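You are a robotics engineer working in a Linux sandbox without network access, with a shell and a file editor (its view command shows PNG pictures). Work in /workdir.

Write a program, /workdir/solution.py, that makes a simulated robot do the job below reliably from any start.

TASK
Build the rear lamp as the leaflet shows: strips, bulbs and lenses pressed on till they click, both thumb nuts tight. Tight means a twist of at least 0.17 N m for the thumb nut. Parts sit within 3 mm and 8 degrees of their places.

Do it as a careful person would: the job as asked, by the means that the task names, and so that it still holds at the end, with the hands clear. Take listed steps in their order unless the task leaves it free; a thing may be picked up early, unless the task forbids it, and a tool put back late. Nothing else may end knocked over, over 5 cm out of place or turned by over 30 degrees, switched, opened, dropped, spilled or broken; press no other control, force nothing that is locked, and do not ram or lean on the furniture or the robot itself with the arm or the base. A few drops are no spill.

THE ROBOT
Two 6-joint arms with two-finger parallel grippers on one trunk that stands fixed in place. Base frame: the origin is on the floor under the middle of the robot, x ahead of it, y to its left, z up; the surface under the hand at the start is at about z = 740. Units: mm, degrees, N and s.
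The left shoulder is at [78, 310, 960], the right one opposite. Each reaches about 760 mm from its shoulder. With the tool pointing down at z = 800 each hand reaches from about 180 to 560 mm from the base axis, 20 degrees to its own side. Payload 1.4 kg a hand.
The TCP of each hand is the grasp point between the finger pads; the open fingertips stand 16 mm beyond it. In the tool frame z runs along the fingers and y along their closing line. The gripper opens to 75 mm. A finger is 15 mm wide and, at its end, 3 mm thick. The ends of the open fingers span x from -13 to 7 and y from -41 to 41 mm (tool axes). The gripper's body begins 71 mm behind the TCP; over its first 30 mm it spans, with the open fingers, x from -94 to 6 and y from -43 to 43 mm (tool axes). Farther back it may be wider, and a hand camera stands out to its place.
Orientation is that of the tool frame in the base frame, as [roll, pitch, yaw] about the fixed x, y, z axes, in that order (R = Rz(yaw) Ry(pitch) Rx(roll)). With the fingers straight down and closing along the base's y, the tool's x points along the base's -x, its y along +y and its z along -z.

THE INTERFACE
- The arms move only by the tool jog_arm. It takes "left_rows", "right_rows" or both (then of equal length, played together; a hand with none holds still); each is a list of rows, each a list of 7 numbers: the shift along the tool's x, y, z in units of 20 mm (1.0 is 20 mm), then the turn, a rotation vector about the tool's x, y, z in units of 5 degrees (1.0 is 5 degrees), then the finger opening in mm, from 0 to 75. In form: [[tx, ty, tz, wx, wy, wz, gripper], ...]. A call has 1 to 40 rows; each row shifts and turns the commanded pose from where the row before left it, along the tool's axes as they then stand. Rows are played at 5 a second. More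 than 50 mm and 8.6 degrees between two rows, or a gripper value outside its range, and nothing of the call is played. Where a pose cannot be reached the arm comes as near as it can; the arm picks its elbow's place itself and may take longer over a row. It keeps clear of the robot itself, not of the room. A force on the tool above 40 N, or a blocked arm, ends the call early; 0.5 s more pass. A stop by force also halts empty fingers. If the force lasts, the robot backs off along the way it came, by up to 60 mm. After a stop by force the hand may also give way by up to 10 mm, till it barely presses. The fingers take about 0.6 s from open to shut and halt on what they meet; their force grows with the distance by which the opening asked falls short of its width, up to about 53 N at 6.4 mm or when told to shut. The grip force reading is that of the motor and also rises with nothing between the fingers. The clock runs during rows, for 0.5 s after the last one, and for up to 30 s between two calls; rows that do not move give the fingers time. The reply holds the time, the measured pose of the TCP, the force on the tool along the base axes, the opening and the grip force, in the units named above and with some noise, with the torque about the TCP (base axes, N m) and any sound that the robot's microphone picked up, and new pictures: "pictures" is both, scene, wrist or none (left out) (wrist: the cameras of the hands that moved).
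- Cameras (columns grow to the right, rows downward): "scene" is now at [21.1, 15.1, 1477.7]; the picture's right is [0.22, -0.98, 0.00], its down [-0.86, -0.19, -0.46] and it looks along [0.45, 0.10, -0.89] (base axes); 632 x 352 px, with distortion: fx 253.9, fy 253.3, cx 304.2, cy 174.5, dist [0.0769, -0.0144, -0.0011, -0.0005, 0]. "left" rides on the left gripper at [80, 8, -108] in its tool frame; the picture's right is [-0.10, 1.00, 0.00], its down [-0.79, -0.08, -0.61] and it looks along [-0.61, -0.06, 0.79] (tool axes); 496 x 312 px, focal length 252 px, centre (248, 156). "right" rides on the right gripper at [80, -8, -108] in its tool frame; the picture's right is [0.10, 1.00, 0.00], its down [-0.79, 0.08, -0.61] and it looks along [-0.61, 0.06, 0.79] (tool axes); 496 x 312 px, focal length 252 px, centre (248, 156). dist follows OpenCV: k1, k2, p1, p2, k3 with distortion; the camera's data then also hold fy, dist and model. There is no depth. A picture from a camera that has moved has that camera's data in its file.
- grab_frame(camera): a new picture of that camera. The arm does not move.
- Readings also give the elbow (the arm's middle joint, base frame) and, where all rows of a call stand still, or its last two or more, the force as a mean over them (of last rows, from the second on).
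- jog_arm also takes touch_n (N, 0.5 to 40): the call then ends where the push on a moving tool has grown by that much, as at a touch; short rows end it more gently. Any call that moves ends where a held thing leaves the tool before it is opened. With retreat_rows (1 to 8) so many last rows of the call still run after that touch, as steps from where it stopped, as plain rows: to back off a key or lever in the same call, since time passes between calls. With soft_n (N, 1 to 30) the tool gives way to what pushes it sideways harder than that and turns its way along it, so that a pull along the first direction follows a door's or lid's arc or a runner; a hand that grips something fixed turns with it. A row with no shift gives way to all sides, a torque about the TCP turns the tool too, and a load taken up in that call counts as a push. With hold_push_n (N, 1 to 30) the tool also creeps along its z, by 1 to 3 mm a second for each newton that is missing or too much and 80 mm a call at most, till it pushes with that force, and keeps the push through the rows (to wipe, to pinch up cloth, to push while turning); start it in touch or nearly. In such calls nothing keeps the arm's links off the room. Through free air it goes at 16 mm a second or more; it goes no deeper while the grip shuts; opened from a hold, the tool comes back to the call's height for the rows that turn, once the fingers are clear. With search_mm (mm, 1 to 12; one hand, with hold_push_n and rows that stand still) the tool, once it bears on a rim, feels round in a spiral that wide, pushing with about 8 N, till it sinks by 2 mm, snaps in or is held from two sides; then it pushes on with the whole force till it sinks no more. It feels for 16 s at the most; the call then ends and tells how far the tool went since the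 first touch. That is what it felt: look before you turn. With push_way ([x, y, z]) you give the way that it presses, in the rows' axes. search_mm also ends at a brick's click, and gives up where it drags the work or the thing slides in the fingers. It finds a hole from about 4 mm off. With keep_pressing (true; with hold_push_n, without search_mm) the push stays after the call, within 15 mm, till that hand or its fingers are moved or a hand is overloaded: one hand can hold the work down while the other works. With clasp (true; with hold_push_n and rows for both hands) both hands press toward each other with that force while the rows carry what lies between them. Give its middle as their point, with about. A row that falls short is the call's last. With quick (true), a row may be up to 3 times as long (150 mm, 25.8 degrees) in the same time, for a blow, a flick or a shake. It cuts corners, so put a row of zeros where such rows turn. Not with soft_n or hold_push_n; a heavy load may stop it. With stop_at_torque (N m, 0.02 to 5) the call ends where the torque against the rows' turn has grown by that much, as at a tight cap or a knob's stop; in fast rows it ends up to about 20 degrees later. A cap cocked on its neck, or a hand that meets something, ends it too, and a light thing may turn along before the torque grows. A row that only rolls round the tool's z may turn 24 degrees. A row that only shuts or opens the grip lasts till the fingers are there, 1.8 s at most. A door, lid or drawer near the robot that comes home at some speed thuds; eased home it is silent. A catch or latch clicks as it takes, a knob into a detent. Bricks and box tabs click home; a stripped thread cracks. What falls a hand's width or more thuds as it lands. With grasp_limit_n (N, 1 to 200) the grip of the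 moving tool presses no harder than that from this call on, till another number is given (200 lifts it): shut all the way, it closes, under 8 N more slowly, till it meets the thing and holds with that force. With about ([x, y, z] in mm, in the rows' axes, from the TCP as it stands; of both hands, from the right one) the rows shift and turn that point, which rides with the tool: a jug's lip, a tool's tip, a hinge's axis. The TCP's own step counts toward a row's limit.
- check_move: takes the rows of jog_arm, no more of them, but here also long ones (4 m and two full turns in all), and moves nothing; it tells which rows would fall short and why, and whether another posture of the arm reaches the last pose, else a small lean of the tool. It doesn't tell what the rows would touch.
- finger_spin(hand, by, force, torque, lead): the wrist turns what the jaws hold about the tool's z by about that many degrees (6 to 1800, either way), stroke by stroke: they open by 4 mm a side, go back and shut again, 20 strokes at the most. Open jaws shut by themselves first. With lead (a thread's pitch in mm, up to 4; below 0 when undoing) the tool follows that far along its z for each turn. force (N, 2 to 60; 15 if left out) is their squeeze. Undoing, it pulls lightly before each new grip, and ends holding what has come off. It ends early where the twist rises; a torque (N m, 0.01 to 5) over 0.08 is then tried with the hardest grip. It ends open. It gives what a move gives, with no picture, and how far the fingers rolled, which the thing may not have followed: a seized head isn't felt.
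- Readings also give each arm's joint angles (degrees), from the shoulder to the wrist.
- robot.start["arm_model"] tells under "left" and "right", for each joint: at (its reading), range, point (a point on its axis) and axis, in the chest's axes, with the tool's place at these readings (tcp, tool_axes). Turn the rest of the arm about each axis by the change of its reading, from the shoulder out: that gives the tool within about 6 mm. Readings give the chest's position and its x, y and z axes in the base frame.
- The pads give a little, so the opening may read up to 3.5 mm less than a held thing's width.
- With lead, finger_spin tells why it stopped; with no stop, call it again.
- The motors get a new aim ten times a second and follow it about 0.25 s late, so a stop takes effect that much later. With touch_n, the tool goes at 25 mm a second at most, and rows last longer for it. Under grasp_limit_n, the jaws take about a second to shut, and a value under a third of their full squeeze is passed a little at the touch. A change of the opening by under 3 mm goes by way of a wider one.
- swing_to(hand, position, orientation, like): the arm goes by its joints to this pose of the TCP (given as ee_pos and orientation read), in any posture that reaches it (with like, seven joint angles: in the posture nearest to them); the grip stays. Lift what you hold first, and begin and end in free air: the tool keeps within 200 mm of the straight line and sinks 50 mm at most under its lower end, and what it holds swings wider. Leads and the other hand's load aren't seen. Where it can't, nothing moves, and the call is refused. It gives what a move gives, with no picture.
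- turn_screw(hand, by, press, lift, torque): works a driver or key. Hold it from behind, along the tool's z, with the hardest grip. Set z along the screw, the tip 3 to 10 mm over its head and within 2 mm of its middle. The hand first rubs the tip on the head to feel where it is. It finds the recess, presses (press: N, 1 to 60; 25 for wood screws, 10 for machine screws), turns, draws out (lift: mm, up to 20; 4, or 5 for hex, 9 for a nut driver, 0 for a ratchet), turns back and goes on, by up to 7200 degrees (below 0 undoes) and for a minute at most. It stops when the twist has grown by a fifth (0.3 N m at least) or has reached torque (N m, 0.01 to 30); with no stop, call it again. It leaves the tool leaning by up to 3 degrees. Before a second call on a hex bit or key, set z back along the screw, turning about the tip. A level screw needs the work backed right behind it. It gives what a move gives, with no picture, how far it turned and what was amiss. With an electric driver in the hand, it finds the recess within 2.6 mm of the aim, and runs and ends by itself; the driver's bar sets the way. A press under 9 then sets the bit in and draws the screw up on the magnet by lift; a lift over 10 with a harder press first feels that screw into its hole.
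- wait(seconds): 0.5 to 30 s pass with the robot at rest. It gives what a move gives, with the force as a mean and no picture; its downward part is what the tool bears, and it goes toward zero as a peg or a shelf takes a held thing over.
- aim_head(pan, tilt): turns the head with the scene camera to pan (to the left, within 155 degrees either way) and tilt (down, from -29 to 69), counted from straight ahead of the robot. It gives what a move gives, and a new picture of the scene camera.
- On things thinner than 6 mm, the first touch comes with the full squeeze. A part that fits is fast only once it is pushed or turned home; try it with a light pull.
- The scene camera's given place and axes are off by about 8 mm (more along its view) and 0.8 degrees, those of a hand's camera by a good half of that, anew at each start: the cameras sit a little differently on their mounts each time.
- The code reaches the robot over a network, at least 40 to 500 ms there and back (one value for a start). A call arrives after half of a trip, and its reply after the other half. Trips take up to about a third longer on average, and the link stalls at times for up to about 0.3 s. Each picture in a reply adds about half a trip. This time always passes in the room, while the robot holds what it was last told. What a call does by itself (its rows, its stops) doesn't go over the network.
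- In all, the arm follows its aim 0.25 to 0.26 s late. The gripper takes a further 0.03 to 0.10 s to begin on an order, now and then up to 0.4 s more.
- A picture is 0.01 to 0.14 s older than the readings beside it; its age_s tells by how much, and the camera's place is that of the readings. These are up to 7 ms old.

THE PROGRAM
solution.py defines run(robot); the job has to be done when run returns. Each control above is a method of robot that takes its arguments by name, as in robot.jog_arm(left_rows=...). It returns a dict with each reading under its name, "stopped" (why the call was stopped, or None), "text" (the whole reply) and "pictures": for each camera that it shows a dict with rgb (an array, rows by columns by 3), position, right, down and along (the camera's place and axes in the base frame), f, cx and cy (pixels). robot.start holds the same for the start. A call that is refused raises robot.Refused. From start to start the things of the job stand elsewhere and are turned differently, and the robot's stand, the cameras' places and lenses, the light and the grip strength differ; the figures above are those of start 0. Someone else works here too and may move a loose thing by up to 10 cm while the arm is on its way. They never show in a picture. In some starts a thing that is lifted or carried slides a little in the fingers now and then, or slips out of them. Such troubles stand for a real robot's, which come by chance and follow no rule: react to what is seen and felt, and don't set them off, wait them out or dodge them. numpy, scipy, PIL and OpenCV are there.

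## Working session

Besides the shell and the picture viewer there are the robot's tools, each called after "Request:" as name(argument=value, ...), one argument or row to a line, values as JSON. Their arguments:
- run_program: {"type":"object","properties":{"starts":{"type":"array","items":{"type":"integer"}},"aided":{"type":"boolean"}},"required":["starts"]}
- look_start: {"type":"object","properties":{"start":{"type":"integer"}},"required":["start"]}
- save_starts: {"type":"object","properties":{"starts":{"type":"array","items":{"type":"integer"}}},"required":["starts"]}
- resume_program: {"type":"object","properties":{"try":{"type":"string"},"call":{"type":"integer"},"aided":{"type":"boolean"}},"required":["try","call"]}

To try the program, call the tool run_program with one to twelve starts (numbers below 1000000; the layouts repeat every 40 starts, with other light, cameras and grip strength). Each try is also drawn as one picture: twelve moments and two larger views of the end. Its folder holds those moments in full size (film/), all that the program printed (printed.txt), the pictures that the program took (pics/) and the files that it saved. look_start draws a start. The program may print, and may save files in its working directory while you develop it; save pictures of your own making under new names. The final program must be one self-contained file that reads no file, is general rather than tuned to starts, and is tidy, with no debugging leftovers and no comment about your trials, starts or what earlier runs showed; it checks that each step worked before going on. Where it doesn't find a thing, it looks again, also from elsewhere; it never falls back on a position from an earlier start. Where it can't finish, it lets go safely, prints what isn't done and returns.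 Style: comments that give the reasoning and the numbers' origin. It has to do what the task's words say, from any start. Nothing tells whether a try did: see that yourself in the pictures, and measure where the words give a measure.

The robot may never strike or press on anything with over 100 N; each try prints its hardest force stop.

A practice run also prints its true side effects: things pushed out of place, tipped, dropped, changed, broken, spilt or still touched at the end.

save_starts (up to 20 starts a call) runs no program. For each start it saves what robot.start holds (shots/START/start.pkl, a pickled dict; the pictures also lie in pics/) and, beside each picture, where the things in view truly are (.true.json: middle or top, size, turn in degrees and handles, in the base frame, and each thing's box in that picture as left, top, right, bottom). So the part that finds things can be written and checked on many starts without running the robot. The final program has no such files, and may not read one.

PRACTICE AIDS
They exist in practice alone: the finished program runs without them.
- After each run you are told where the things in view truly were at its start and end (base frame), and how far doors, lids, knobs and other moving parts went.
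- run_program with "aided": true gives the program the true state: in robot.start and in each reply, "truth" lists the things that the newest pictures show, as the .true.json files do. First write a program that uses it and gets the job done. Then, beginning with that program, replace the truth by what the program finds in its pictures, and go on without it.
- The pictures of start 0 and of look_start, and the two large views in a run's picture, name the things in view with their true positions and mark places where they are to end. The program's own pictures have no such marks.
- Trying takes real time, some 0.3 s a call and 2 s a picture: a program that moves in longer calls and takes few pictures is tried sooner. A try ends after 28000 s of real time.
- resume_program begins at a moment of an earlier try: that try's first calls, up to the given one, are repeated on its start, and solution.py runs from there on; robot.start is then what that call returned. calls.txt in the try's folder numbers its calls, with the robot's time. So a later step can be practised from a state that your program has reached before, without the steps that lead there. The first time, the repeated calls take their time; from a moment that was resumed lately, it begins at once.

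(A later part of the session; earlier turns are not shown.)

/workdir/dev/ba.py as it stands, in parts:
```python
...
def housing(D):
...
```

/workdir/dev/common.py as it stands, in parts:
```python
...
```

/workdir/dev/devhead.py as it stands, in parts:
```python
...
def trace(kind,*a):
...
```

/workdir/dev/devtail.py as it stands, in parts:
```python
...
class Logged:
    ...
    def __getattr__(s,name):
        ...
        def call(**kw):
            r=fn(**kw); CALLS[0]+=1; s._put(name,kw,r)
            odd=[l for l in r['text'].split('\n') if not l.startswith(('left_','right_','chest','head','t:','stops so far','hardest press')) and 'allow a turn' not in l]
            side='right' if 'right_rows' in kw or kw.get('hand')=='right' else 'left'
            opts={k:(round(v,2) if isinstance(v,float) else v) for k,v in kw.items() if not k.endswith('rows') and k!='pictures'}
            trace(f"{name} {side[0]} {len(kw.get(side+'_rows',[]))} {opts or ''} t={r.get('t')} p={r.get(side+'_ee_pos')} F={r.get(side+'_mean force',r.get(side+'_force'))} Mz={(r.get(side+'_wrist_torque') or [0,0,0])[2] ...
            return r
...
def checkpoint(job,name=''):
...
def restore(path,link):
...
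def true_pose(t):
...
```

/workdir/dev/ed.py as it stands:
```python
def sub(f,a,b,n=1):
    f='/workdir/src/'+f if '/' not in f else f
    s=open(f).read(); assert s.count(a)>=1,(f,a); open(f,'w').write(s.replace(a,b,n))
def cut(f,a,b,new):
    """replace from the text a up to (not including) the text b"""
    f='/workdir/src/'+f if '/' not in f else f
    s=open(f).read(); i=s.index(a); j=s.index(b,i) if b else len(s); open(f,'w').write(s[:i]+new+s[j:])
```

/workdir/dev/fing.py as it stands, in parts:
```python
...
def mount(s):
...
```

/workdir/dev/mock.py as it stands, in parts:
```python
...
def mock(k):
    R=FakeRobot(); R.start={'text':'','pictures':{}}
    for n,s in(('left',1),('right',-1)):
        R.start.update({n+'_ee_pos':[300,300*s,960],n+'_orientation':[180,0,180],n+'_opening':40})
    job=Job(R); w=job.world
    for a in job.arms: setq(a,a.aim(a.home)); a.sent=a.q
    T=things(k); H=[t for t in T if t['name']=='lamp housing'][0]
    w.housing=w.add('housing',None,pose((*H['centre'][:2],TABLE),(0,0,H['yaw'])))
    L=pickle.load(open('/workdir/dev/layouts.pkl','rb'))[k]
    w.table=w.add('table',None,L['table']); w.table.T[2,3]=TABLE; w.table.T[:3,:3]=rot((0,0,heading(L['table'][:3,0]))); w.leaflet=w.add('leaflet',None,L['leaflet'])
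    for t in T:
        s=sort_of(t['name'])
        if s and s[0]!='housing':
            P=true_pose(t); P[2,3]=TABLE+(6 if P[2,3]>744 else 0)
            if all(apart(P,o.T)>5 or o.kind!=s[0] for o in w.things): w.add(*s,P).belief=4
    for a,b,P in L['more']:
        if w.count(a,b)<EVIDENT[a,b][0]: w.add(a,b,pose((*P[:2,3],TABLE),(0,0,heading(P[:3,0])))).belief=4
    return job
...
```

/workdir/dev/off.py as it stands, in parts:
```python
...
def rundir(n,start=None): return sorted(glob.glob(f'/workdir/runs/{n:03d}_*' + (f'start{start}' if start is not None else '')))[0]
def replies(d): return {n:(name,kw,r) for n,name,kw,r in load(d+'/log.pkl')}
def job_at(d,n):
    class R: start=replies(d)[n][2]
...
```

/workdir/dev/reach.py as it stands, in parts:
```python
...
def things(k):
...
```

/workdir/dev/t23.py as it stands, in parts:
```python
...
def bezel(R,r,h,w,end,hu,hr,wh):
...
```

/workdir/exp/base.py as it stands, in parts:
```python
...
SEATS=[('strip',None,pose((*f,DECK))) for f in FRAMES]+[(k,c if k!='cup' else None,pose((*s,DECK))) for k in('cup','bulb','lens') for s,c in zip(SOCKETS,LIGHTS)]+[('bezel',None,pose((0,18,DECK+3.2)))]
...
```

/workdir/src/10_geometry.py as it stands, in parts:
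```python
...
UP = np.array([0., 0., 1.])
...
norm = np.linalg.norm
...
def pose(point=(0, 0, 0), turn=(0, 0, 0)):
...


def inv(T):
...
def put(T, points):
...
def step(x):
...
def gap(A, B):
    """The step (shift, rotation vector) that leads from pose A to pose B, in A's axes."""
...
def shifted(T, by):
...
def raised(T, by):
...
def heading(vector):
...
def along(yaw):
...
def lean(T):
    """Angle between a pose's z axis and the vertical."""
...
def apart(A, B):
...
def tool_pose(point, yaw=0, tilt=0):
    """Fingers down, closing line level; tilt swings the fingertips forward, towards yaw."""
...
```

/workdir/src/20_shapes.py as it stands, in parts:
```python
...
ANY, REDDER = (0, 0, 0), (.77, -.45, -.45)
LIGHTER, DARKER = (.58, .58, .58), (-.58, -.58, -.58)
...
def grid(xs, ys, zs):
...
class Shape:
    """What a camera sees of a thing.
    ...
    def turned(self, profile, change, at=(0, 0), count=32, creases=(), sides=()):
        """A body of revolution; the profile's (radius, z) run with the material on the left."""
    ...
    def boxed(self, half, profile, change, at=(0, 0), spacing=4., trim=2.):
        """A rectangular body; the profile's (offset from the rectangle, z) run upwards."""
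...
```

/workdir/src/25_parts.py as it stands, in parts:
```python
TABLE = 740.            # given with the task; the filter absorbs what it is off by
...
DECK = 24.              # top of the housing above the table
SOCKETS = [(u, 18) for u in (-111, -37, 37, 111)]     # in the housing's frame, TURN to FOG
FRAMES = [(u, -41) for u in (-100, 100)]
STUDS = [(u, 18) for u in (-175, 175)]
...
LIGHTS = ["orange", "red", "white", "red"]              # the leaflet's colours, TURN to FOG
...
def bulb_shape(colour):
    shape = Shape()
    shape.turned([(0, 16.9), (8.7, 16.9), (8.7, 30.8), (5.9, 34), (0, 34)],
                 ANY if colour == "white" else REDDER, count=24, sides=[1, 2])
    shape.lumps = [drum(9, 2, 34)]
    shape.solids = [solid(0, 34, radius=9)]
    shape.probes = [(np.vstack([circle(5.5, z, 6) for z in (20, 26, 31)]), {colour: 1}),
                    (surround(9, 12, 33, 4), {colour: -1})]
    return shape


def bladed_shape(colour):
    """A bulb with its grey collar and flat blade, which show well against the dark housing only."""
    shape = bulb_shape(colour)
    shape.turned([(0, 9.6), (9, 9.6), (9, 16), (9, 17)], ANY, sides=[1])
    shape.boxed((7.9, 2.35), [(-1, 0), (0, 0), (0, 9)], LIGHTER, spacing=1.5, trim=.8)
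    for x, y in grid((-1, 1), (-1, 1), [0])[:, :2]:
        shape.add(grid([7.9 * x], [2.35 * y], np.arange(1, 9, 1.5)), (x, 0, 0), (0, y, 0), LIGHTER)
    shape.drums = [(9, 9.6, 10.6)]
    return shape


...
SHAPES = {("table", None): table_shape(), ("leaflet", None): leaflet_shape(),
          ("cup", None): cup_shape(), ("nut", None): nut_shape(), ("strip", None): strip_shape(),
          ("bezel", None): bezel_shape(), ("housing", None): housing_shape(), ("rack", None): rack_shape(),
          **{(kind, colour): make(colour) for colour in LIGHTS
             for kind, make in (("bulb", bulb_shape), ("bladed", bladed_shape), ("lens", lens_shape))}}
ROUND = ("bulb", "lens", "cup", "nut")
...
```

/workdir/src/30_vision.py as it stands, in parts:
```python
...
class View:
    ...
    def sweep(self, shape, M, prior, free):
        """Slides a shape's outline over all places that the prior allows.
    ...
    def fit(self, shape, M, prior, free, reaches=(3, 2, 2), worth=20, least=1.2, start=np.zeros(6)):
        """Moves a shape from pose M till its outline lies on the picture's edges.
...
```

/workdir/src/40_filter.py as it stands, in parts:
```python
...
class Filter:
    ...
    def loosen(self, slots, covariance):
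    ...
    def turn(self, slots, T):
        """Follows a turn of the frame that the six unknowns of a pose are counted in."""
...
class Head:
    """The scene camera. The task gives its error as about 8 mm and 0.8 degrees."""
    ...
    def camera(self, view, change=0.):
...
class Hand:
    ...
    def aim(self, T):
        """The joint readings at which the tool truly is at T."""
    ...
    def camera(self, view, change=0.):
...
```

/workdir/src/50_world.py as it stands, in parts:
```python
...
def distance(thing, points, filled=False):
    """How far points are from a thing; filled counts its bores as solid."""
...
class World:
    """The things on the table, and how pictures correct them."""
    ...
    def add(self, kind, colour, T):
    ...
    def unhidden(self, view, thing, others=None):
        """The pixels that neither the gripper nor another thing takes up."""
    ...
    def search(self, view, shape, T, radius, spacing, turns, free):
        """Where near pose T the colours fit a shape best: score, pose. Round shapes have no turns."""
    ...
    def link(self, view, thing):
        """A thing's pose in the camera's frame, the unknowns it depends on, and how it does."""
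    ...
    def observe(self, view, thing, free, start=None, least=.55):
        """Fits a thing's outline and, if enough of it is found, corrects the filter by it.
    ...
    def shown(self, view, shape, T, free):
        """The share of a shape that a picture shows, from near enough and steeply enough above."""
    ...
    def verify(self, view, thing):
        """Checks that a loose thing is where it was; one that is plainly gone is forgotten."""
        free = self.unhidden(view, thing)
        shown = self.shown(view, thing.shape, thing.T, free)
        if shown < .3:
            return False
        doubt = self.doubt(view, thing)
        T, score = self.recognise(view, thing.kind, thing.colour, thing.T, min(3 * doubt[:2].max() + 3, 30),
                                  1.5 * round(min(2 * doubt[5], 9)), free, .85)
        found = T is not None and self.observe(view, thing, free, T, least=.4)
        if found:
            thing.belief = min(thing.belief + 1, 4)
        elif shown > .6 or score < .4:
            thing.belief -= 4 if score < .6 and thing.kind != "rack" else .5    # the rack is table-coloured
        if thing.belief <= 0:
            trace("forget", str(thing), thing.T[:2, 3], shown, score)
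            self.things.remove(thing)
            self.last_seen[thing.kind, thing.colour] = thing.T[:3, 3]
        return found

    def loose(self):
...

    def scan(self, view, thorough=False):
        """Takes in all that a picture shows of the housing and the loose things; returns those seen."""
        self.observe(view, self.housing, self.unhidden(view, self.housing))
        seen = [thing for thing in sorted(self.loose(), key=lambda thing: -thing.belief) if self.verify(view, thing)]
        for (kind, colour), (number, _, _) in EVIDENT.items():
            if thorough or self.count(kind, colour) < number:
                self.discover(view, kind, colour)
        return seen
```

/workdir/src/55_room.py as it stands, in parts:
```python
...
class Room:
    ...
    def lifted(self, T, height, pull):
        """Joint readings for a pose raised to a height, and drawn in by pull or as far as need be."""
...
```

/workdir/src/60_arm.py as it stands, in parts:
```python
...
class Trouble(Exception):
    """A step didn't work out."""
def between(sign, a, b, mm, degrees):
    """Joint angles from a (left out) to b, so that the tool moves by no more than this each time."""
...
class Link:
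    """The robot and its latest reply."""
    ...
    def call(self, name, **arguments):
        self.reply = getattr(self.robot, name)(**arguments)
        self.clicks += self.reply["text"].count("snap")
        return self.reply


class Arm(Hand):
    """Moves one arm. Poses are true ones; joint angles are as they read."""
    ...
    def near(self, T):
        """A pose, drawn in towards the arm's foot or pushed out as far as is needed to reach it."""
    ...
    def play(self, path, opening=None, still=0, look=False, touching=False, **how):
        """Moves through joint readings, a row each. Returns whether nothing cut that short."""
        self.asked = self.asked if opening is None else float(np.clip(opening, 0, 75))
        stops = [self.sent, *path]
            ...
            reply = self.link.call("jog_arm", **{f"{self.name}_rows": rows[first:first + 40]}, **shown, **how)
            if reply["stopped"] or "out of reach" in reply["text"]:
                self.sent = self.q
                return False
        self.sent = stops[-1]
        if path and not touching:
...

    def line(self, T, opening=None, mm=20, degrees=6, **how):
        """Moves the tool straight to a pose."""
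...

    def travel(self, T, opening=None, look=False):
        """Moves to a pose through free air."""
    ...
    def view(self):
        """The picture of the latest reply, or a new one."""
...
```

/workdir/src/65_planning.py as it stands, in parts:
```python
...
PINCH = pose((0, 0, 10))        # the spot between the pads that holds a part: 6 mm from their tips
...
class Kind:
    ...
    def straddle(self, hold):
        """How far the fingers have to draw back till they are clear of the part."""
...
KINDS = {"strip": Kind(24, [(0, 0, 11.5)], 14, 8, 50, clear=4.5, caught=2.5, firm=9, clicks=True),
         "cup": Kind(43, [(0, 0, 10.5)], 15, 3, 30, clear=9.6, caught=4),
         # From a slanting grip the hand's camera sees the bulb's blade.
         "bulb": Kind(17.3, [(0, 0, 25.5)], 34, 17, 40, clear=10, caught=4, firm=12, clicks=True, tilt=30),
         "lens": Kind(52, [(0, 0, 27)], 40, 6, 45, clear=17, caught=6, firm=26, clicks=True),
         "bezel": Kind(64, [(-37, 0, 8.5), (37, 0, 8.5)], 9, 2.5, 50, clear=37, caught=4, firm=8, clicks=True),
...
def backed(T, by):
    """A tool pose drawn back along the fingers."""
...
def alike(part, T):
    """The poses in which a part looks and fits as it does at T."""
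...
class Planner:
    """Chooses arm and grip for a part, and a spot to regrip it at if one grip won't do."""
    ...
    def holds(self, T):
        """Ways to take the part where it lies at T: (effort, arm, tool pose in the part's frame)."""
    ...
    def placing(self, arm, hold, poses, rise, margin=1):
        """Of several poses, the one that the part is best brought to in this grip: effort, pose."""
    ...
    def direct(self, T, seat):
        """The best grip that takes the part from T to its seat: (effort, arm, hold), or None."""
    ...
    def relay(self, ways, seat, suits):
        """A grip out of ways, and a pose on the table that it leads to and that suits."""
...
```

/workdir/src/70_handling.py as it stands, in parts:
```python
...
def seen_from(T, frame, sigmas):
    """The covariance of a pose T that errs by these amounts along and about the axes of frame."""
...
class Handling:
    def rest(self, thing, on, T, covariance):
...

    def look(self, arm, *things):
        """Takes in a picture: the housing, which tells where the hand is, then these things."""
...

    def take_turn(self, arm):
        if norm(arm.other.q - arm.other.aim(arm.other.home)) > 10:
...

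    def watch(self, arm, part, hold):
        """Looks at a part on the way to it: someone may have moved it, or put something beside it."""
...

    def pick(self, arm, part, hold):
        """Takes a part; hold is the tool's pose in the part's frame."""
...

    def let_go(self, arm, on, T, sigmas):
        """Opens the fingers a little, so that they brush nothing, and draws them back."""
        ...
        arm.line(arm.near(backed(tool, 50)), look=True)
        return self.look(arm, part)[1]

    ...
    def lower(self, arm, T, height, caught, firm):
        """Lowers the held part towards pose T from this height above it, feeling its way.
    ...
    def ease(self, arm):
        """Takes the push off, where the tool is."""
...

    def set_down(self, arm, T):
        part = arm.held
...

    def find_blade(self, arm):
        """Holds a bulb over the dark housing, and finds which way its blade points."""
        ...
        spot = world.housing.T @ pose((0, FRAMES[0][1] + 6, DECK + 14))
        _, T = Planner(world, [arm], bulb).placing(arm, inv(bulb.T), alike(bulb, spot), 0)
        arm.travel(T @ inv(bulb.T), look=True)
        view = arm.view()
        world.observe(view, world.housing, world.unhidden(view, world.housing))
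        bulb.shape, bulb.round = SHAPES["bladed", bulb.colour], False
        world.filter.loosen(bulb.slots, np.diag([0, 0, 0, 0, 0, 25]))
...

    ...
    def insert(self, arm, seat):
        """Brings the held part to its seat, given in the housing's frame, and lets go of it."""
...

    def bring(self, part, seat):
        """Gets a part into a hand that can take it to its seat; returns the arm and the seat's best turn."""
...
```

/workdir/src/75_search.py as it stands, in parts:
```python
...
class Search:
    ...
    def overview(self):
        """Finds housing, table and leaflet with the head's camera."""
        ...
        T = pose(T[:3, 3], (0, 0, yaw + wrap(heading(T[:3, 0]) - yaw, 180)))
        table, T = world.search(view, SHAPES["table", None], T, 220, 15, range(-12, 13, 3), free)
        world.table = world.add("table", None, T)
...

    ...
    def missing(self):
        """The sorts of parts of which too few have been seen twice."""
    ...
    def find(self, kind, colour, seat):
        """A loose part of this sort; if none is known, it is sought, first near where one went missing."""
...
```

```bash
cd /workdir; cat dev/t41.py; grep "COMPARE\|bulb over" runs/023_start0/trace.txt | grep -i bulb; grep COMPARE runs/023_start0/trace.txt | grep -v bulb
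```

```text
from off import *
d=rundir(23); R={n+49:v for n,v in replies(d).items()}; R={n:(name,kw,r) for n,name,kw,r in load(d+'/log.pkl')}
print(list(R)[:3]); ims=[]
for n,side in ((152,'left'),(170,'left'),(187,'left'),(206,'right')):
    job=job_at(d,n); arm=getattr(job,side); part=arm.held; w=job.world; r=R[n][2]; v=arm.view()
    t=min([t for t in r['truth'] if t['name'].endswith('bulb')],key=lambda t:norm(np.array(t['centre'])-part.pose[:3,3]))
    E=inv(w.housing.T)@part.pose; T=inv(job.trueH)@true_pose(t); T=shifted(E,T[:3,3]+17*UP-put(E,(0,0,17)))
    M=inv(arm.camera(v))@w.housing.T@T
    x,P,sh,cnt=v.fit(part.shape,M,np.diag(np.square([5,5,5,1,1,5])),v.inner,(4,3,2,2,2))
    print(t['size'],'tool frame est',part.T[:3,3],'true',(arm.mount@M)[:3,3],'free',(arm.mount@M@step(x))[:3,3],x[3:],'open',arm.opening)
    c=v.pixels(put(M,(0,0,17))); h=44; k=3.4
    im=cv2.resize(cv2.getRectSubPix(bgr(r['pictures'][side],False,.6),(2*h,2*h),tuple(map(float,c))),None,fx=k,fy=k,interpolation=cv2.INTER_CUBIC)
    ims.append(im.copy()); dots(im,v.outline(part.shape,M@step(x),v.inner)[1]-c+h-.5,k,r=14); ims.append(im)
cv2.imwrite('../v/a.png',montage(ims[::2]+ims[1::2],4))
 152 CHECKPOINT orange bulb over [224s cpu 9]
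 152 COMPARE orange bulb [ 2.55  0.32 -0.8 ] -2.08
 170 CHECKPOINT red bulb over [255s cpu 11]
 170 COMPARE red bulb [ 4.2  -0.14 -1.89] 0.16
 187 CHECKPOINT white bulb over [284s cpu 13]
 187 COMPARE white bulb [ 3.15  0.19 -1.01] -1.01
 206 CHECKPOINT red bulb over [326s cpu 14]
 206 COMPARE red bulb [-1.2   0.23 -1.39] 1.47
  74 COMPARE cup [ 0.03 -0.94  1.19] 0.0
  91 COMPARE cup [-0.79 -0.13 -1.97] 0.0
 108 COMPARE cup [ 1.8  -2.43  0.95] 0.0
 115 COMPARE cup [ 1.03 -1.42  0.04] 0.0
 133 COMPARE cup [ 0.78 -0.13 -1.68] 0.0
 224 COMPARE orange lens [ 0.37 -0.34  0.38] 0.0
 242 COMPARE red lens [-0.38  1.25  0.42] 0.0
 260 COMPARE white lens [-1.6  -1.31  1.18] 0.0
 278 COMPARE red lens [ 0.91 -0.28  0.39] 0.0
```

```bash
cd /workdir; cat > dev/t47.py <<'E'
from off import *
import copy
d=rundir(23); R=replies(d)
def bulb(colour,r,rc,top,ch,blade):
    shape=Shape()
    shape.turned([(0,16.9),(r,16.9),(r,top-3.2),(ch,top),(0,top)],ANY if colour=="white" else REDDER,count=24,sides=[1,2])
    shape.turned([(0,9.6),(rc,9.6),(rc,16),(rc,17)],ANY,sides=[1])
    shape.boxed((7.9,2.35),[(-1,blade),(0,blade),(0,9)],LIGHTER,spacing=1.5,trim=.8)
    for x,y in grid((-1,1),(-1,1),[0])[:,:2]: shape.add(grid([7.9*x],[2.35*y],np.arange(1,9,1.5)),(x,0,0),(0,y,0),LIGHTER)
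    shape.drums=[(rc,9.6,10.6)]; return shape
data=[]
for n,side in ((152,'left'),(170,'left'),(187,'left'),(206,'right')):
    job=job_at(d,n); arm=getattr(job,side); part=arm.held; w=job.world; r=R[n][2]; v=arm.view()
    # where it clicked, it truly was in its seat
    m=next(i for i in range(n,n+14) if 'snap' in R[i][2]['text']); job.link.reply=R[m+2][2] if R[m+2][2][side+'_grip_force']>20 else R[m+1][2]
    seat=min([w.housing.T@s for k,c,s in SEATS if k=='bulb'],key=lambda T:apart(T,part.pose))
    felt=(inv(arm.pose)@seat)[:3,3]-part.T[:3,3]; job.link.reply=r
    t=min([t for t in r['truth'] if t['name'].endswith('bulb')],key=lambda t:norm(np.array(t['centre'])-part.pose[:3,3]))
    E=inv(w.housing.T)@part.pose; T=inv(job.trueH)@true_pose(t); T=shifted(E,T[:3,3]+17*UP-put(E,(0,0,17)))
    M=inv(arm.camera(v))@w.housing.T@T; data.append((v,M,part.colour))
    print('felt-est',felt,'true-est',(arm.mount@M)[:3,3]-part.T[:3,3])
for args in ((8.7,9,34,5.9,0),(8.5,8.8,34,5.9,0),(8.5,8.8,33.6,5.7,.3),(8.4,8.8,33.5,5.5,.4),(8.3,8.7,33.5,5.5,.4),(8.5,9,33.3,5.5,.4)):
    out=[]
    for v,M,c in data:
        x,P,sh,cnt=v.fit(bulb(c,*args),M,np.diag(np.square([5,5,5,1,1,5])),v.inner,(4,3,2,2,2))
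        e=put(M@step(x),(0,0,17))-put(M,(0,0,17)); out.append(f'{e.round(1)} {sh:.2f}')
    print(args,*out)
E
OMP_NUM_THREADS=1 python dev/t47.py
```

```text
felt-est [ 1.4   0.49 -2.42] true-est [ 1.86 -0.06 -2.01]
felt-est [ 3.04  0.32 -4.04] true-est [ 2.73 -0.3  -3.7 ]
felt-est [ 1.81  0.06 -1.74] true-est [ 2.08  1.31 -2.26]
felt-est [ 0.5  -0.72 -2.15] true-est [ 0.43 -0.27 -1.79]
(8.7, 9, 34, 5.9, 0) [0.3 0.4 2. ] 0.79 [ 0.5 -0.1  4.1] 0.78 [-1.2  0.3  3.8] 0.74 [ 0.2 -0.9  2.8] 0.68
(8.5, 8.8, 34, 5.9, 0) [0.2 0.4 1.2] 0.78 [ 0.6 -0.1  3.3] 0.79 [-1.2  0.3  3.4] 0.72 [ 0.1 -0.9  2.6] 0.66
(8.5, 8.8, 33.6, 5.7, 0.3) [ 0.3  0.7 -0.3] 0.81 [0.6 0.3 1.5] 0.78 [-1.2  0.7  1. ] 0.72 [ 0.2 -0.5  0.3] 0.70
(8.4, 8.8, 33.5, 5.5, 0.4) [ 0.3  0.9 -0.9] 0.76 [0.6 0.5 0.7] 0.77 [-1.2  0.9  0. ] 0.76 [ 0.2 -0.3 -0.8] 0.68
(8.3, 8.7, 33.5, 5.5, 0.4) [ 0.2  0.9 -1.5] 0.79 [0.6 0.5 0.4] 0.77 [-1.2  0.9 -0.1] 0.73 [ 0.2 -0.3 -0.9] 0.65
(8.5, 9, 33.3, 5.5, 0.4) [ 0.3  1.1 -1. ] 0.79 [0.6 0.6 0.2] 0.73 [-1.1  1.  -0.3] 0.73 [ 0.2 -0.2 -1.2] 0.72
```

```bash
cd /workdir; python - <<'E'
import sys; sys.path.insert(0,'/workdir/dev')
from ed import *
sub('25_parts.py','[(0, 16.9), (8.7, 16.9), (8.7, 30.8), (5.9, 34), (0, 34)]','[(0, 16.9), (8.5, 16.9), (8.5, 30.3), (5.6, 33.5), (0, 33.5)]')
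sub('25_parts.py','[(0, 9.6), (9, 9.6), (9, 16), (9, 17)]','[(0, 9.6), (8.8, 9.6), (8.8, 16), (8.8, 17)]')
sub('25_parts.py','[(-1, 0), (0, 0), (0, 9)], LIGHTER','[(-1, .35), (0, .35), (0, 9)], LIGHTER')
sub('25_parts.py','shape.drums = [(9, 9.6, 10.6)]','shape.drums = [(8.8, 9.6, 10.6)]')

sub('60_arm.py','''        self.reply = getattr(self.robot, name)(**arguments)
''','''        try:
            self.reply = getattr(self.robot, name)(**arguments)
        except self.robot.Refused as refusal:
            raise Trouble(f"the robot refused a call: {refusal}") from refusal
''')
sub('60_arm.py','''            if reply["stopped"] or "out of reach" in reply["text"]:
                self.sent = self.q
                return False
''','''            cut_short = reply["stopped"] or "out of reach" in reply["text"]
            if cut_short:
                self.sent = self.q
            if self.held and not self.asked:
                self.check_grip(cut_short)
            if cut_short:
                return False
''')
sub('60_arm.py','''    def line(self, T,''','''    def check_grip(self, wait):
        """Notices a part that has slipped out: the fingers have shut further."""
        if wait:
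            self.link.call("wait", seconds=.6)
        if self.opening < KINDS[self.held.kind].width - 6:
            part, self.sent = self.held, self.q
            self.world.lose(part)
            self.held = None
            raise Trouble(f"the {part} slipped out of the fingers")

    def line(self, T,''')
sub('50_world.py','''            self.things.remove(thing)
            self.last_seen[thing.kind, thing.colour] = thing.T[:3, 3]
        return found
''','''            self.lose(thing)
        return found

    def lose(self, thing):
        self.things.remove(thing)
        self.last_seen[thing.kind, thing.colour] = (*thing.pose[:2, 3], TABLE)
''')
sub('50_world.py','''        self.observe(view, self.housing, self.unhidden(view, self.housing))
        seen =''','''        self.locate(view)
        seen =''')
sub('50_world.py','''    def scan(self, view''','''    def locate(self, view):
        """Takes in the housing; if it isn't where it was, it is sought within 11 cm."""
        housing = self.housing
        free = self.unhidden(view, housing)
        if self.observe(view, housing, free):
            return True
        free = self.unhidden(view, housing, [thing for thing in self.things if thing.on is not housing])
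        if self.shown(view, housing.shape, housing.T, free) < .25:
            return False
        score, T = self.search(view, housing.shape, housing.T, 110, 6, range(-30, 31, 5), free)
        score, T = self.search(view, housing.shape, T, 8, 2, range(-4, 5), free)
        before, housing.T = housing.T, T
        M, prior = self.link(view, housing)[0], np.diag(np.square([4, 4, 2, .3, .3, 2]))
        free = self.unhidden(view, housing)
        x, _, share, count = view.fit(housing.shape, M, prior, free, (5, 3, 2, 2), 60,
                                      start=view.sweep(housing.shape, M, prior, free)[0])
        trace("relocate", score, share, count, gap(before, T @ step(x)))
        if score < .5 or share < .75 or count < 40:
            housing.T = before
            return False
        housing.T = pose((*(T @ step(x))[:2, 3], before[2, 3]), (0, 0, heading((T @ step(x))[:3, 0])))
        self.filter.loosen(housing.slots, np.diag(np.square([4, 4, 0, 0, 0, 2])))
        return self.observe(view, housing, free)

    def scan(self, view''')

cut('70_handling.py','    def look(self, arm','    def take_turn','''    def look(self, arm, part):
        """Takes in a picture: the housing, which tells where the hand is, then the part. Returns if it showed."""
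        view, world = arm.view(), self.world
        world.locate(view)
        if part.on is not arm:
            return world.observe(view, part, world.unhidden(view, part))
        for slid in (.4, 4):    # it may have slid in the fingers
            world.filter.loosen(part.slots, seen_from(part.T, PINCH, slid * np.array([1, .1, 1, .2, 2.5, 1])))
            if world.observe(view, part, view.inner):
                return True
        return False

''')
cut('70_handling.py','    def watch(self','    def let_go','''    def watch(self, arm, part, hold, opening):
        """Looks at a part on the way to it: someone may have moved it, or put something beside it."""
        world, view, before = self.world, arm.view(), part.pose
        seen = part in world.scan(view)
        if part in world.things and not seen:   # from low down only its outline can be judged
            seen = world.observe(view, part, world.unhidden(view, part), least=.6)
        if part not in world.things or apart(before, part.pose) > 15:
            raise Trouble(f"the {part} isn't where it was")
        if Planner(world, [arm], part).effort(arm, part.pose, hold, opening, 3, -1) == np.inf:
            raise Trouble(f"the fingers have no room at the {part}")
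        return seen

    def grasp(self, arm, part, hold, opening, squeeze):
        """Shuts the fingers on a part; hold is the tool's pose in the part's frame."""
        kind, tool = KINDS[part.kind], part.pose @ hold
        self.take_turn(arm)
        looks = [backed(hold, 60), backed(hold, kind.straddle(hold) + 4)]
        if lean(hold) < 148:    # from a slanting hand the camera doesn't look down
            above = tool_pose(tool[:3, 3] + 140 * UP - 50 * along(heading(tool[:3, 2])), heading(tool[:3, 2]), 15)
            looks.insert(0, inv(part.pose) @ above)
        seen = []
        for T in looks:
            (arm.line if T is looks[-1] else arm.travel)(arm.near(part.pose @ T), opening, look=True)
            seen.append(self.watch(arm, part, hold, opening))
        if not any(seen[-2:]):
            part.belief -= 1
            raise Trouble(f"the {part} doesn't show clearly")
        arm.line(part.pose @ hold, mm=8, still=2)
        trace("at grip", gap(part.pose @ hold, arm.pose))
        if norm(gap(part.pose @ hold, arm.pose)[:3]) > 4:
            raise Trouble(f"the fingers don't get to the {part}")
        arm.play([], 0, still=2, grasp_limit_n=squeeze)
        if abs(arm.opening - kind.width + 1) > 4.5:
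            self.world.filter.loosen(part.slots, np.diag([25, 25, 0, 0, 0, 25]))
            raise Trouble(f"the fingers missed the {part}")

    def carry(self, arm, part, T):
        """Counts a part, which lay at T as the jaws shut, as being in the hand."""
        T = inv(arm.pose) @ T
        T[1, 3] -= put(T, (put(inv(T), PINCH[:3, 3])[0] * (not part.kind in ROUND), 0, 0))[1] * (part.kind != "bezel")
        arm.held = part
        self.rest(part, arm, T, seen_from(T, PINCH, [1.5, .5, 1.8, .3, 1, 2]))

    def pick(self, arm, part, hold):
        kind = KINDS[part.kind]
        self.grasp(arm, part, hold, kind.open, kind.squeeze)
        self.carry(arm, part, part.pose, hold)
        tool = raised(arm.pose, 13)     # straight up first: a bulb may stand in the rack
        arm.line(arm.near(tool), mm=7)
        arm.line(arm.near(backed(raised(tool, 10), 12)), mm=12)

    def drag(self, arm, part, hold, gripped, goal):
        """Slides a part along the table, barely lifted. The jaws turn it to the pose gripped as they shut."""
        kind, start = KINDS[part.kind], part.pose
        self.grasp(arm, part, hold, kind.wide, min(kind.squeeze, 25))
        self.carry(arm, part, part.pose @ inv(start) @ gripped, inv(gripped) @ start @ hold)
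        goal = shifted(part.pose, (goal - gripped)[:3, 3] * (1, 1, 0))
        arm.line(raised(part.pose, 2) @ inv(part.T))
        arm.line(raised(goal, 2) @ inv(part.T), mm=8, still=2)
        self.land(arm, goal, 2, 5)

''')
cut('70_handling.py','    def carry(self','    def pick(self','''    def carry(self, arm, part, T, hold):
        """Counts a part, which lay at T as the jaws shut, as being in the hand."""
        T = inv(arm.pose) @ T
        T[1, 3] -= put(T @ hold, PINCH[:3, 3])[1]       # the jaws centre it
        arm.held = part
        self.rest(part, arm, T, seen_from(T, PINCH, [1.5, .3, 1.8, .3, 1, 2]))

''')
sub('70_handling.py','return self.look(arm, part)[1]','return self.look(arm, part)')
cut('70_handling.py','    def set_down(self','    def find_blade','''    def land(self, arm, T, height, doubt):
        """Stands the held part on the table at T, from this height above it, and lets go."""
        part = arm.held
        self.lower(arm, T, height, 4, 3)
        self.ease(arm)
        here = pose((*part.pose[:2, 3], T[2, 3]), (0, 0, heading(part.pose[:3, 0])))
        part.shape = SHAPES[part.kind, part.colour]
        self.let_go(arm, None, here, [doubt, doubt, .3, .15, .15, 1.5 * doubt])

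    def set_down(self, arm, T):
        part = arm.held
        arm.travel(raised(T, 20) @ inv(part.T), look=True)
        self.look(arm, part)
        arm.line(raised(T, 3) @ inv(part.T), mm=8, still=3)
        self.land(arm, T, 3, 2)

''')
sub('70_handling.py','''        world.observe(view, world.housing, world.unhidden(view, world.housing))
        bulb.shape, bulb.round''','''        world.locate(view)
        bulb.shape, bulb.round''')
sub('70_handling.py','''        _, T = Planner(world, [arm], bulb).placing(arm, inv(bulb.T), alike(bulb, spot), 0)
''','''        spots = [spot @ pose((u, 0, z), (0, 0, turn)) for u, z in ((0, 0), (-100, 14), (100, 14)) for turn in range(0, 360, 15)]
        planner = Planner(world, [arm], bulb)
        T = min(spots, key=lambda T: planner.effort(arm, T, inv(bulb.T), 25, 0) + apart(T, spot) / 50)
''')
cut('70_handling.py','    def bring(self','','''    def uncover(self, part):
        """Gets a part that no grip can lift within reach: by sliding it, or by clearing away what is in the way."""
        world = self.world
        way = Planner(world, self.arms, part).drag()
        if way:
            trace("plan", str(part), way[0].name, "drag", 180 - lean(way[1]), part.pose[:3, 3], way[3][:3, 3])
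            return self.drag(way[0], part, *way[1:])
        others = [thing for thing in world.loose() if thing is not part and thing.kind in KINDS]
        others = sorted(others, key=lambda thing: distance(thing, part.pose[None, :3, 3])[0])[:5]
        for count in range(1, len(others) + 1):
            planner = Planner(world, self.arms, part, others[:count])
            if planner.holds(part.pose) or planner.drag():
                other = others[count - 1]
                planner = Planner(world, self.arms, other)
                arm, hold, T = planner.relay(planner.holds(other.pose), world.housing.T,
                                             lambda T: apart(T, part.pose) > 200)
                trace("plan", str(other), arm.name, "aside", other.pose[:3, 3], T[:3, 3])
                self.pick(arm, other, hold)
                return self.set_down(arm, T)
        raise Trouble(f"the {part} is out of the hands' reach")

    def bring(self, part, seat):
        """Gets a part into a hand that can take it to its seat; returns the arm and the seat's best turn."""
        world = self.world
        for _ in range(7):
            planner, goal = Planner(world, self.arms, part), world.housing.T @ seat
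            ways = planner.holds(part.pose)
            if not ways:
                self.uncover(part)
                continue
            way = planner.direct(part.pose, goal)
            arm, hold = way[1:] if way else planner.relay(ways, goal, lambda T: planner.direct(T, goal))[:2]
            trace("plan", str(part), arm.name, "direct" if way else "relay", 180 - lean(hold), part.pose[:3, 3])
            self.pick(arm, part, hold)
            if way and part.kind == "bulb":
                self.find_blade(arm)
            planner = Planner(world, self.arms, part)
            effort, T = planner.placing(arm, inv(part.T), alike(part, goal), planner.kind.clear + 5, -1)
            if effort < np.inf and (way or part.kind != "bulb"):
                return arm, inv(world.housing.T) @ T
            self.set_down(arm, planner.relay([(0, arm, inv(part.T))], goal, lambda T: planner.direct(T, goal))[2])
        raise Trouble(f"no grip on the {part} suits its seat")
''')
sub('75_search.py','''        table, T = world.search(view, SHAPES["table", None], T, 220, 15, range(-12, 13, 3), free)''','''        # Within an arm's reach, the housing is in the table's near half.
        table, T = world.search(view, SHAPES["table", None], T @ pose((0, 130, 0)), 200, 15, range(-12, 13, 3), free)''')
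E
cat > src/80_job.py <<'E'


# ---------------------------------------------------------------- the job

def on_housing(place, height=0.):
    return pose((*place, DECK + height))


# The leaflet's steps in their order: kind, colour, and the seat in the housing's frame.
# The bezel rests on the lenses' flanges, the nuts on the bezel.
STEPS = ([("strip", None, on_housing(place)) for place in FRAMES]
         + [("cup", None, on_housing(place)) for place in SOCKETS]
         + [(kind, colour, on_housing(place)) for kind in ("bulb", "lens") for place, colour in zip(SOCKETS, LIGHTS)]
         + [("bezel", None, on_housing((0, SOCKETS[0][1]), 3.2))]
         + [("nut", None, on_housing(place, 11.8)) for place in STUDS])
THREAD = 6      # a nut slides onto its stud till it is this far above its seat


class Job(Handling, Tightening, Search):
    def __init__(self, robot):
        self.link, self.world, self.head = Link(robot), World(), Head()
        self.world.filter.add(self.head, Head.SIGMAS)
        self.arms = left, right = [Arm(name, self.link, self.world) for name in ("left", "right")]
        left.other, right.other = right, left
        self.steps = list(STEPS)    # what is still to do

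    def free_hands(self):
        """After a trouble: sets down what a hand still holds, and draws the fingers back from the work."""
        for arm in self.arms:
            if arm.held:
                part = arm.held
                arm.line(arm.near(raised(arm.pose, 25)), mm=8)
                planner = Planner(self.world, self.arms, part)
                self.set_down(arm, planner.relay([(0, arm, inv(part.T))], self.world.housing.T, planner.holds)[2])
            elif arm.pose[2, 3] < TABLE + 100:
                arm.play([], arm.asked or arm.opening + 12, still=3)
                arm.line(arm.near(backed(arm.pose, 50)), mm=10)

    def persist(self, action, *arguments, tries=7):
        """Does a step, anew after each trouble."""
        for left in reversed(range(tries)):
            try:
                self.free_hands() if left < tries - 1 else None
                return action(*arguments)
            except Trouble as trouble:
                print(f"{trouble}{'; trying again' if left else ''}")
                trace("TROUBLE", trouble)
                if not left:
                    raise

    def fit(self, kind, colour, seat):
        part = self.find(kind, colour, seat)
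        self.insert(*self.bring(part, seat))
        return part

    def build(self):
        if not self.world.housing:
            for arm in self.arms:
                arm.play(between(arm.sign, arm.q, arm.aim(arm.home), 45, 8))
            self.overview()
            self.persist(self.take_stock)
            trace('things', [(str(t), t.belief, t.T[:3, 3].round().tolist()) for t in self.world.loose()], self.missing())
            checkpoint(self, "begun")
        while self.steps:
            kind, colour, seat = self.steps[0]
            part = self.persist(self.fit, kind, colour, raised(seat, THREAD * (kind == "nut")))
            if kind == "nut":
                self.persist(self.tighten, part, seat, tries=3)
            self.steps.pop(0)
            checkpoint(self, f"{part} on")

    def withdraw(self):
        self.free_hands()
        for arm in self.arms:
            arm.travel(arm.home)


def run(robot):
    job = getjob(robot)
    try:
        job.build()
    except Trouble as trouble:
        print(f"Giving up: {trouble}.")
    try:
        job.persist(job.withdraw, tries=3)
    except Trouble:
        print("The hands couldn't be drawn clear.")
    if job.steps:
        print("Not done:", ", ".join(f"{colour} {kind}" if colour else kind for kind, colour, _ in job.steps))
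    else:
        print("The lamp is built.")
E
cat > exp/base.py <<'E'
def getjob(robot):
    robot=Logged(robot)
    if 'RESUME' in globals():
        job=restore(RESUME,Link(robot))
        job.steps=list(STEPS)[len([t for t in job.world.things if t.on is job.world.housing]):]
    else: job=Job(robot)
    if 'ONLY' in globals(): job.steps=[STEPS[i] for i in ONLY]
    return job
SEATS=[(k,c,raised(s,6*(k=='nut'))) for k,c,s in STEPS]
E
python dev/build.py exp/base.py "RESUME='/workdir/runs/024_start0/ck_311.pkl'"
```

```text
built 2142
```

Request:
resume_program(
  try="024_start0",
  call=311,
  aided=true,
)

```text
start 0: the program ran to its end; ended at 1113 s after 187 calls; force stops 0; side effects: none; picture: runs/027_start0/film.png
truly, at the start (base frame, mm): lamp housing middle [435.0, 150.0, 764.0], turned -90.0 degrees; reflector cup middle [550.0, 251.0, 747.0], turned -39.0 degrees; reflector cup middle [522.0, 471.0, 747.0], turned 138.0 degrees; reflector cup middle [577.0, -154.0, 747.0], turned -86.0 degrees; reflector cup middle [578.0, 25.0, 747.0], turned 146.0 degrees; bezel middle [299.0, 129.0, 744.0], turned 91.0 degrees; orange bulb middle [336.0, -102.0, 757.0], turned 132.0 degrees; orange lens middle [431.0, 419.0, 760.0], turned -159.0 degrees; red bulb middle [556.0, -266.0, 757.0], turned -157.0 degrees; red lens middle [618.0, 500.0, 760.0], turned -163.0 degrees; white bulb middle [375.0, -73.0, 757.0], turned 111.0 degrees; clear lens middle [252.0, 453.0, 760.0], turned 125.0 degrees; red bulb middle [379.0, -198.0, 757.0], turned -54.0 degrees; red lens middle [463.0, 556.0, 760.0], turned 178.0 degrees; thumb nut middle [533.0, 118.0, 747.0], turned 91.0 degrees; reflex strip middle [357.0, 574.0, 747.0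], turned 152.0 degrees
truly, at the end (base frame, mm): lamp housing middle [436.0, 151.0, 764.0], turned -90.0 degrees; reflector cup middle [453.0, 115.0, 771.0], turned -54.0 degrees; bezel middle [453.0, 152.0, 771.0], turned 90.0 degrees; orange lens middle [454.0, 262.0, 784.0], turned -176.0 degrees; red lens middle [454.0, 188.0, 784.0], turned 152.0 degrees; white bulb middle [454.0, 114.0, 781.0], turned 91.0 degrees; clear lens middle [454.0, 114.0, 784.0], turned 72.0 degrees; red lens middle [453.0, 40.0, 784.0], turned 106.0 degrees; thumb nut middle [454.0, 326.0, 783.0], turned 92.0 degrees; reflex strip middle [395.0, 251.0, 771.0], turned 90.0 degrees; thumb nut middle [453.0, -24.0, 783.0], turned 50.0 degrees; reflex strip middle [394.0, 51.0, 771.0], turned 90.0 degrees
The lamp is built.
```

```bash
cd /workdir && d=$(ls -d runs/027*) && grep "plan\|twist\|stroke\|nut True\|nut False\|stopped\|heard\|TROUBLE\|COMPARE\|CHECKP\|reloc" $d/trace.txt | cut -c1-230 | sed 's/  */ /g' | tr '\n' '|'
```

```text
 311 plan nut left direct 10.0 [531.9 112.87 739.61]| 319 CHECKPOINT nut over [24s cpu 2]| 319 COMPARE nut [ 0.94 -1.5 0.38] 0.0| 327 stroke left 30 0.0| 367 jog_arm l 29 {'stop_at_torque': 0.08} t=809.2 p=[451.0, 325.4, 798.2] F=[2.7, 0.1, 2.3] Mz=-0.07 o=23.0 g=9.8 stopped in row 13 (left hand): the torque grew by the amount asked; the commanded pose is now the measured one| 372 twist 0.04| 374 twist 0.06| 376 twist 0.07| 378 twist 0.12| 380 twist 0.1| 382 twist 0.12| 384 twist 0.13| 386 twist 0.18| 388 twist 0.16| 389 jog_arm l 3 t=838.3 p=[449.2, 321.4, 795.4] F=[-0.6, -0.56, 0.4] Mz=0.26 o=22.2 g=41.3 heard: pop| 390 twist 0.22| 392 twist 0.17| 394 twist 0.25| 396 twist 0.28| 398 twist 0.22| 400 twist 0.34| 404 nut True [0. 0. 0. 0. 0. 0.]|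 404 CHECKPOINT nut on [479s cpu 4]| 404 plan nut right direct 0.0 [ 246.91 -114.16 739.94]| 413 CHECKPOINT nut over [495s cpu 6]| 413 COMPARE nut [ 1.14 -0.17 -0.77] 0.0| 422 stroke left 29 10.0| 463 jog_arm l 28 {'stop_at_torque': 0.08} t=1060.8 p=[458.5, -26.8, 799.5] F=[3.1, -2.5, 0.2] Mz=-0.07 o=23.2 g=10.5 heard: pop, pop, pop stopped in row 21 (left hand): the torque grew by the amount asked; the commanded pose is n| 464 jog_arm l 2 t=1062.1 p=[457.6, -25.7, 798.2] F=[3.28, -2.73, 0.27] Mz=0.0 o=30.0 g=0.1 heard: snap| 466 jog_arm l 2 {'grasp_limit_n': 45} t=1068.6 p=[449.6, -25.1, 799.0] F=[3.94, -3.11, 0.62] Mz=0.04 o=22.2 g=41.0 heard: pop| 468 twist 0.04| 470 twist 0.07| 472 twist 0.04| 474 twist 0.07| 476 twist 0.1| 478 twist 0.12| 480 twist 0.15| 482 twist 0.2| 484 wait l 0 {'seconds': 0.5} t=1090.7 p=[450.3, -24.4, 798.5] F=[-2.58, 2.28, 0.28] Mz=0.21 o=22.2 g=42.0 heard: snap| 484 twist 0.18| 485 jog_arm l 3 t=1092.0 p=[450.4, -24.5, 798.5] F=[4.1, -3.63, 0.7] Mz=0.27 o=22.2 g=41.3 heard: pop| 486 twist 0.2| 487 jog_arm l 3 t=1094.4 p=[450.5, -24.4, 798.6] F=[4.77, -4.04, 0.09] Mz=0.31 o=22.2 g=41.8 heard: snap, snap| 488 wait l 0 {'seconds': 0.5} t=1095.6 p=[450.5, -24.4, 798.6] F=[3.35, -2.79, 0.47] Mz=0.29 o=22.2 g=41.6 heard: pop, pop| 488 twist 0.26| 490 twist 0.26| 492 twist 0.28| 496 nut True [0. 0. 0. 0. 0. 0.]| 496 CHECKPOINT nut on [829s cpu 8]|
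```

```bash
cd /workdir; wc -l src/*; cat dev/build.py; cat exp/base.py; ls runs | tail -8
```

```text
     7 src/00_head.py
   136 src/10_geometry.py
    90 src/20_shapes.py
   235 src/25_parts.py
   187 src/30_vision.py
   138 src/40_filter.py
   236 src/50_world.py
    93 src/55_room.py
   163 src/60_arm.py
   193 src/65_planning.py
   266 src/70_handling.py
    85 src/72_nuts.py
   147 src/75_search.py
    91 src/80_job.py
  2067 total
import sys,glob
parts=[open(f).read() for f in sorted(glob.glob('/workdir/src/[0-9]*.py'))]
extra=[open(f'/workdir/{f}').read() for f in ['dev/devhead.py','dev/devtail.py']+[a for a in sys.argv[1:] if a.endswith('.py')]]
sets='\n'.join(a for a in sys.argv[1:] if '=' in a)
src=''.join(parts)+'\n'+'\n'.join(extra)+'\n'+sets+'\n'
compile(src,'solution.py','exec'); open('/workdir/solution.py','w').write(src); print('built',src.count('\n'))
def getjob(robot):
    robot=Logged(robot)
    if 'RESUME' in globals():
        job=restore(RESUME,Link(robot))
        job.steps=list(STEPS)[len([t for t in job.world.things if t.on is job.world.housing]):]
    else: job=Job(robot)
    if 'ONLY' in globals(): job.steps=[STEPS[i] for i in ONLY]
    return job
SEATS=[(k,c,raised(s,6*(k=='nut'))) for k,c,s in STEPS]
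020_start0
021_start0
022_start0
023_start0
024_start0
025_start0
026_start0
027_start0
```

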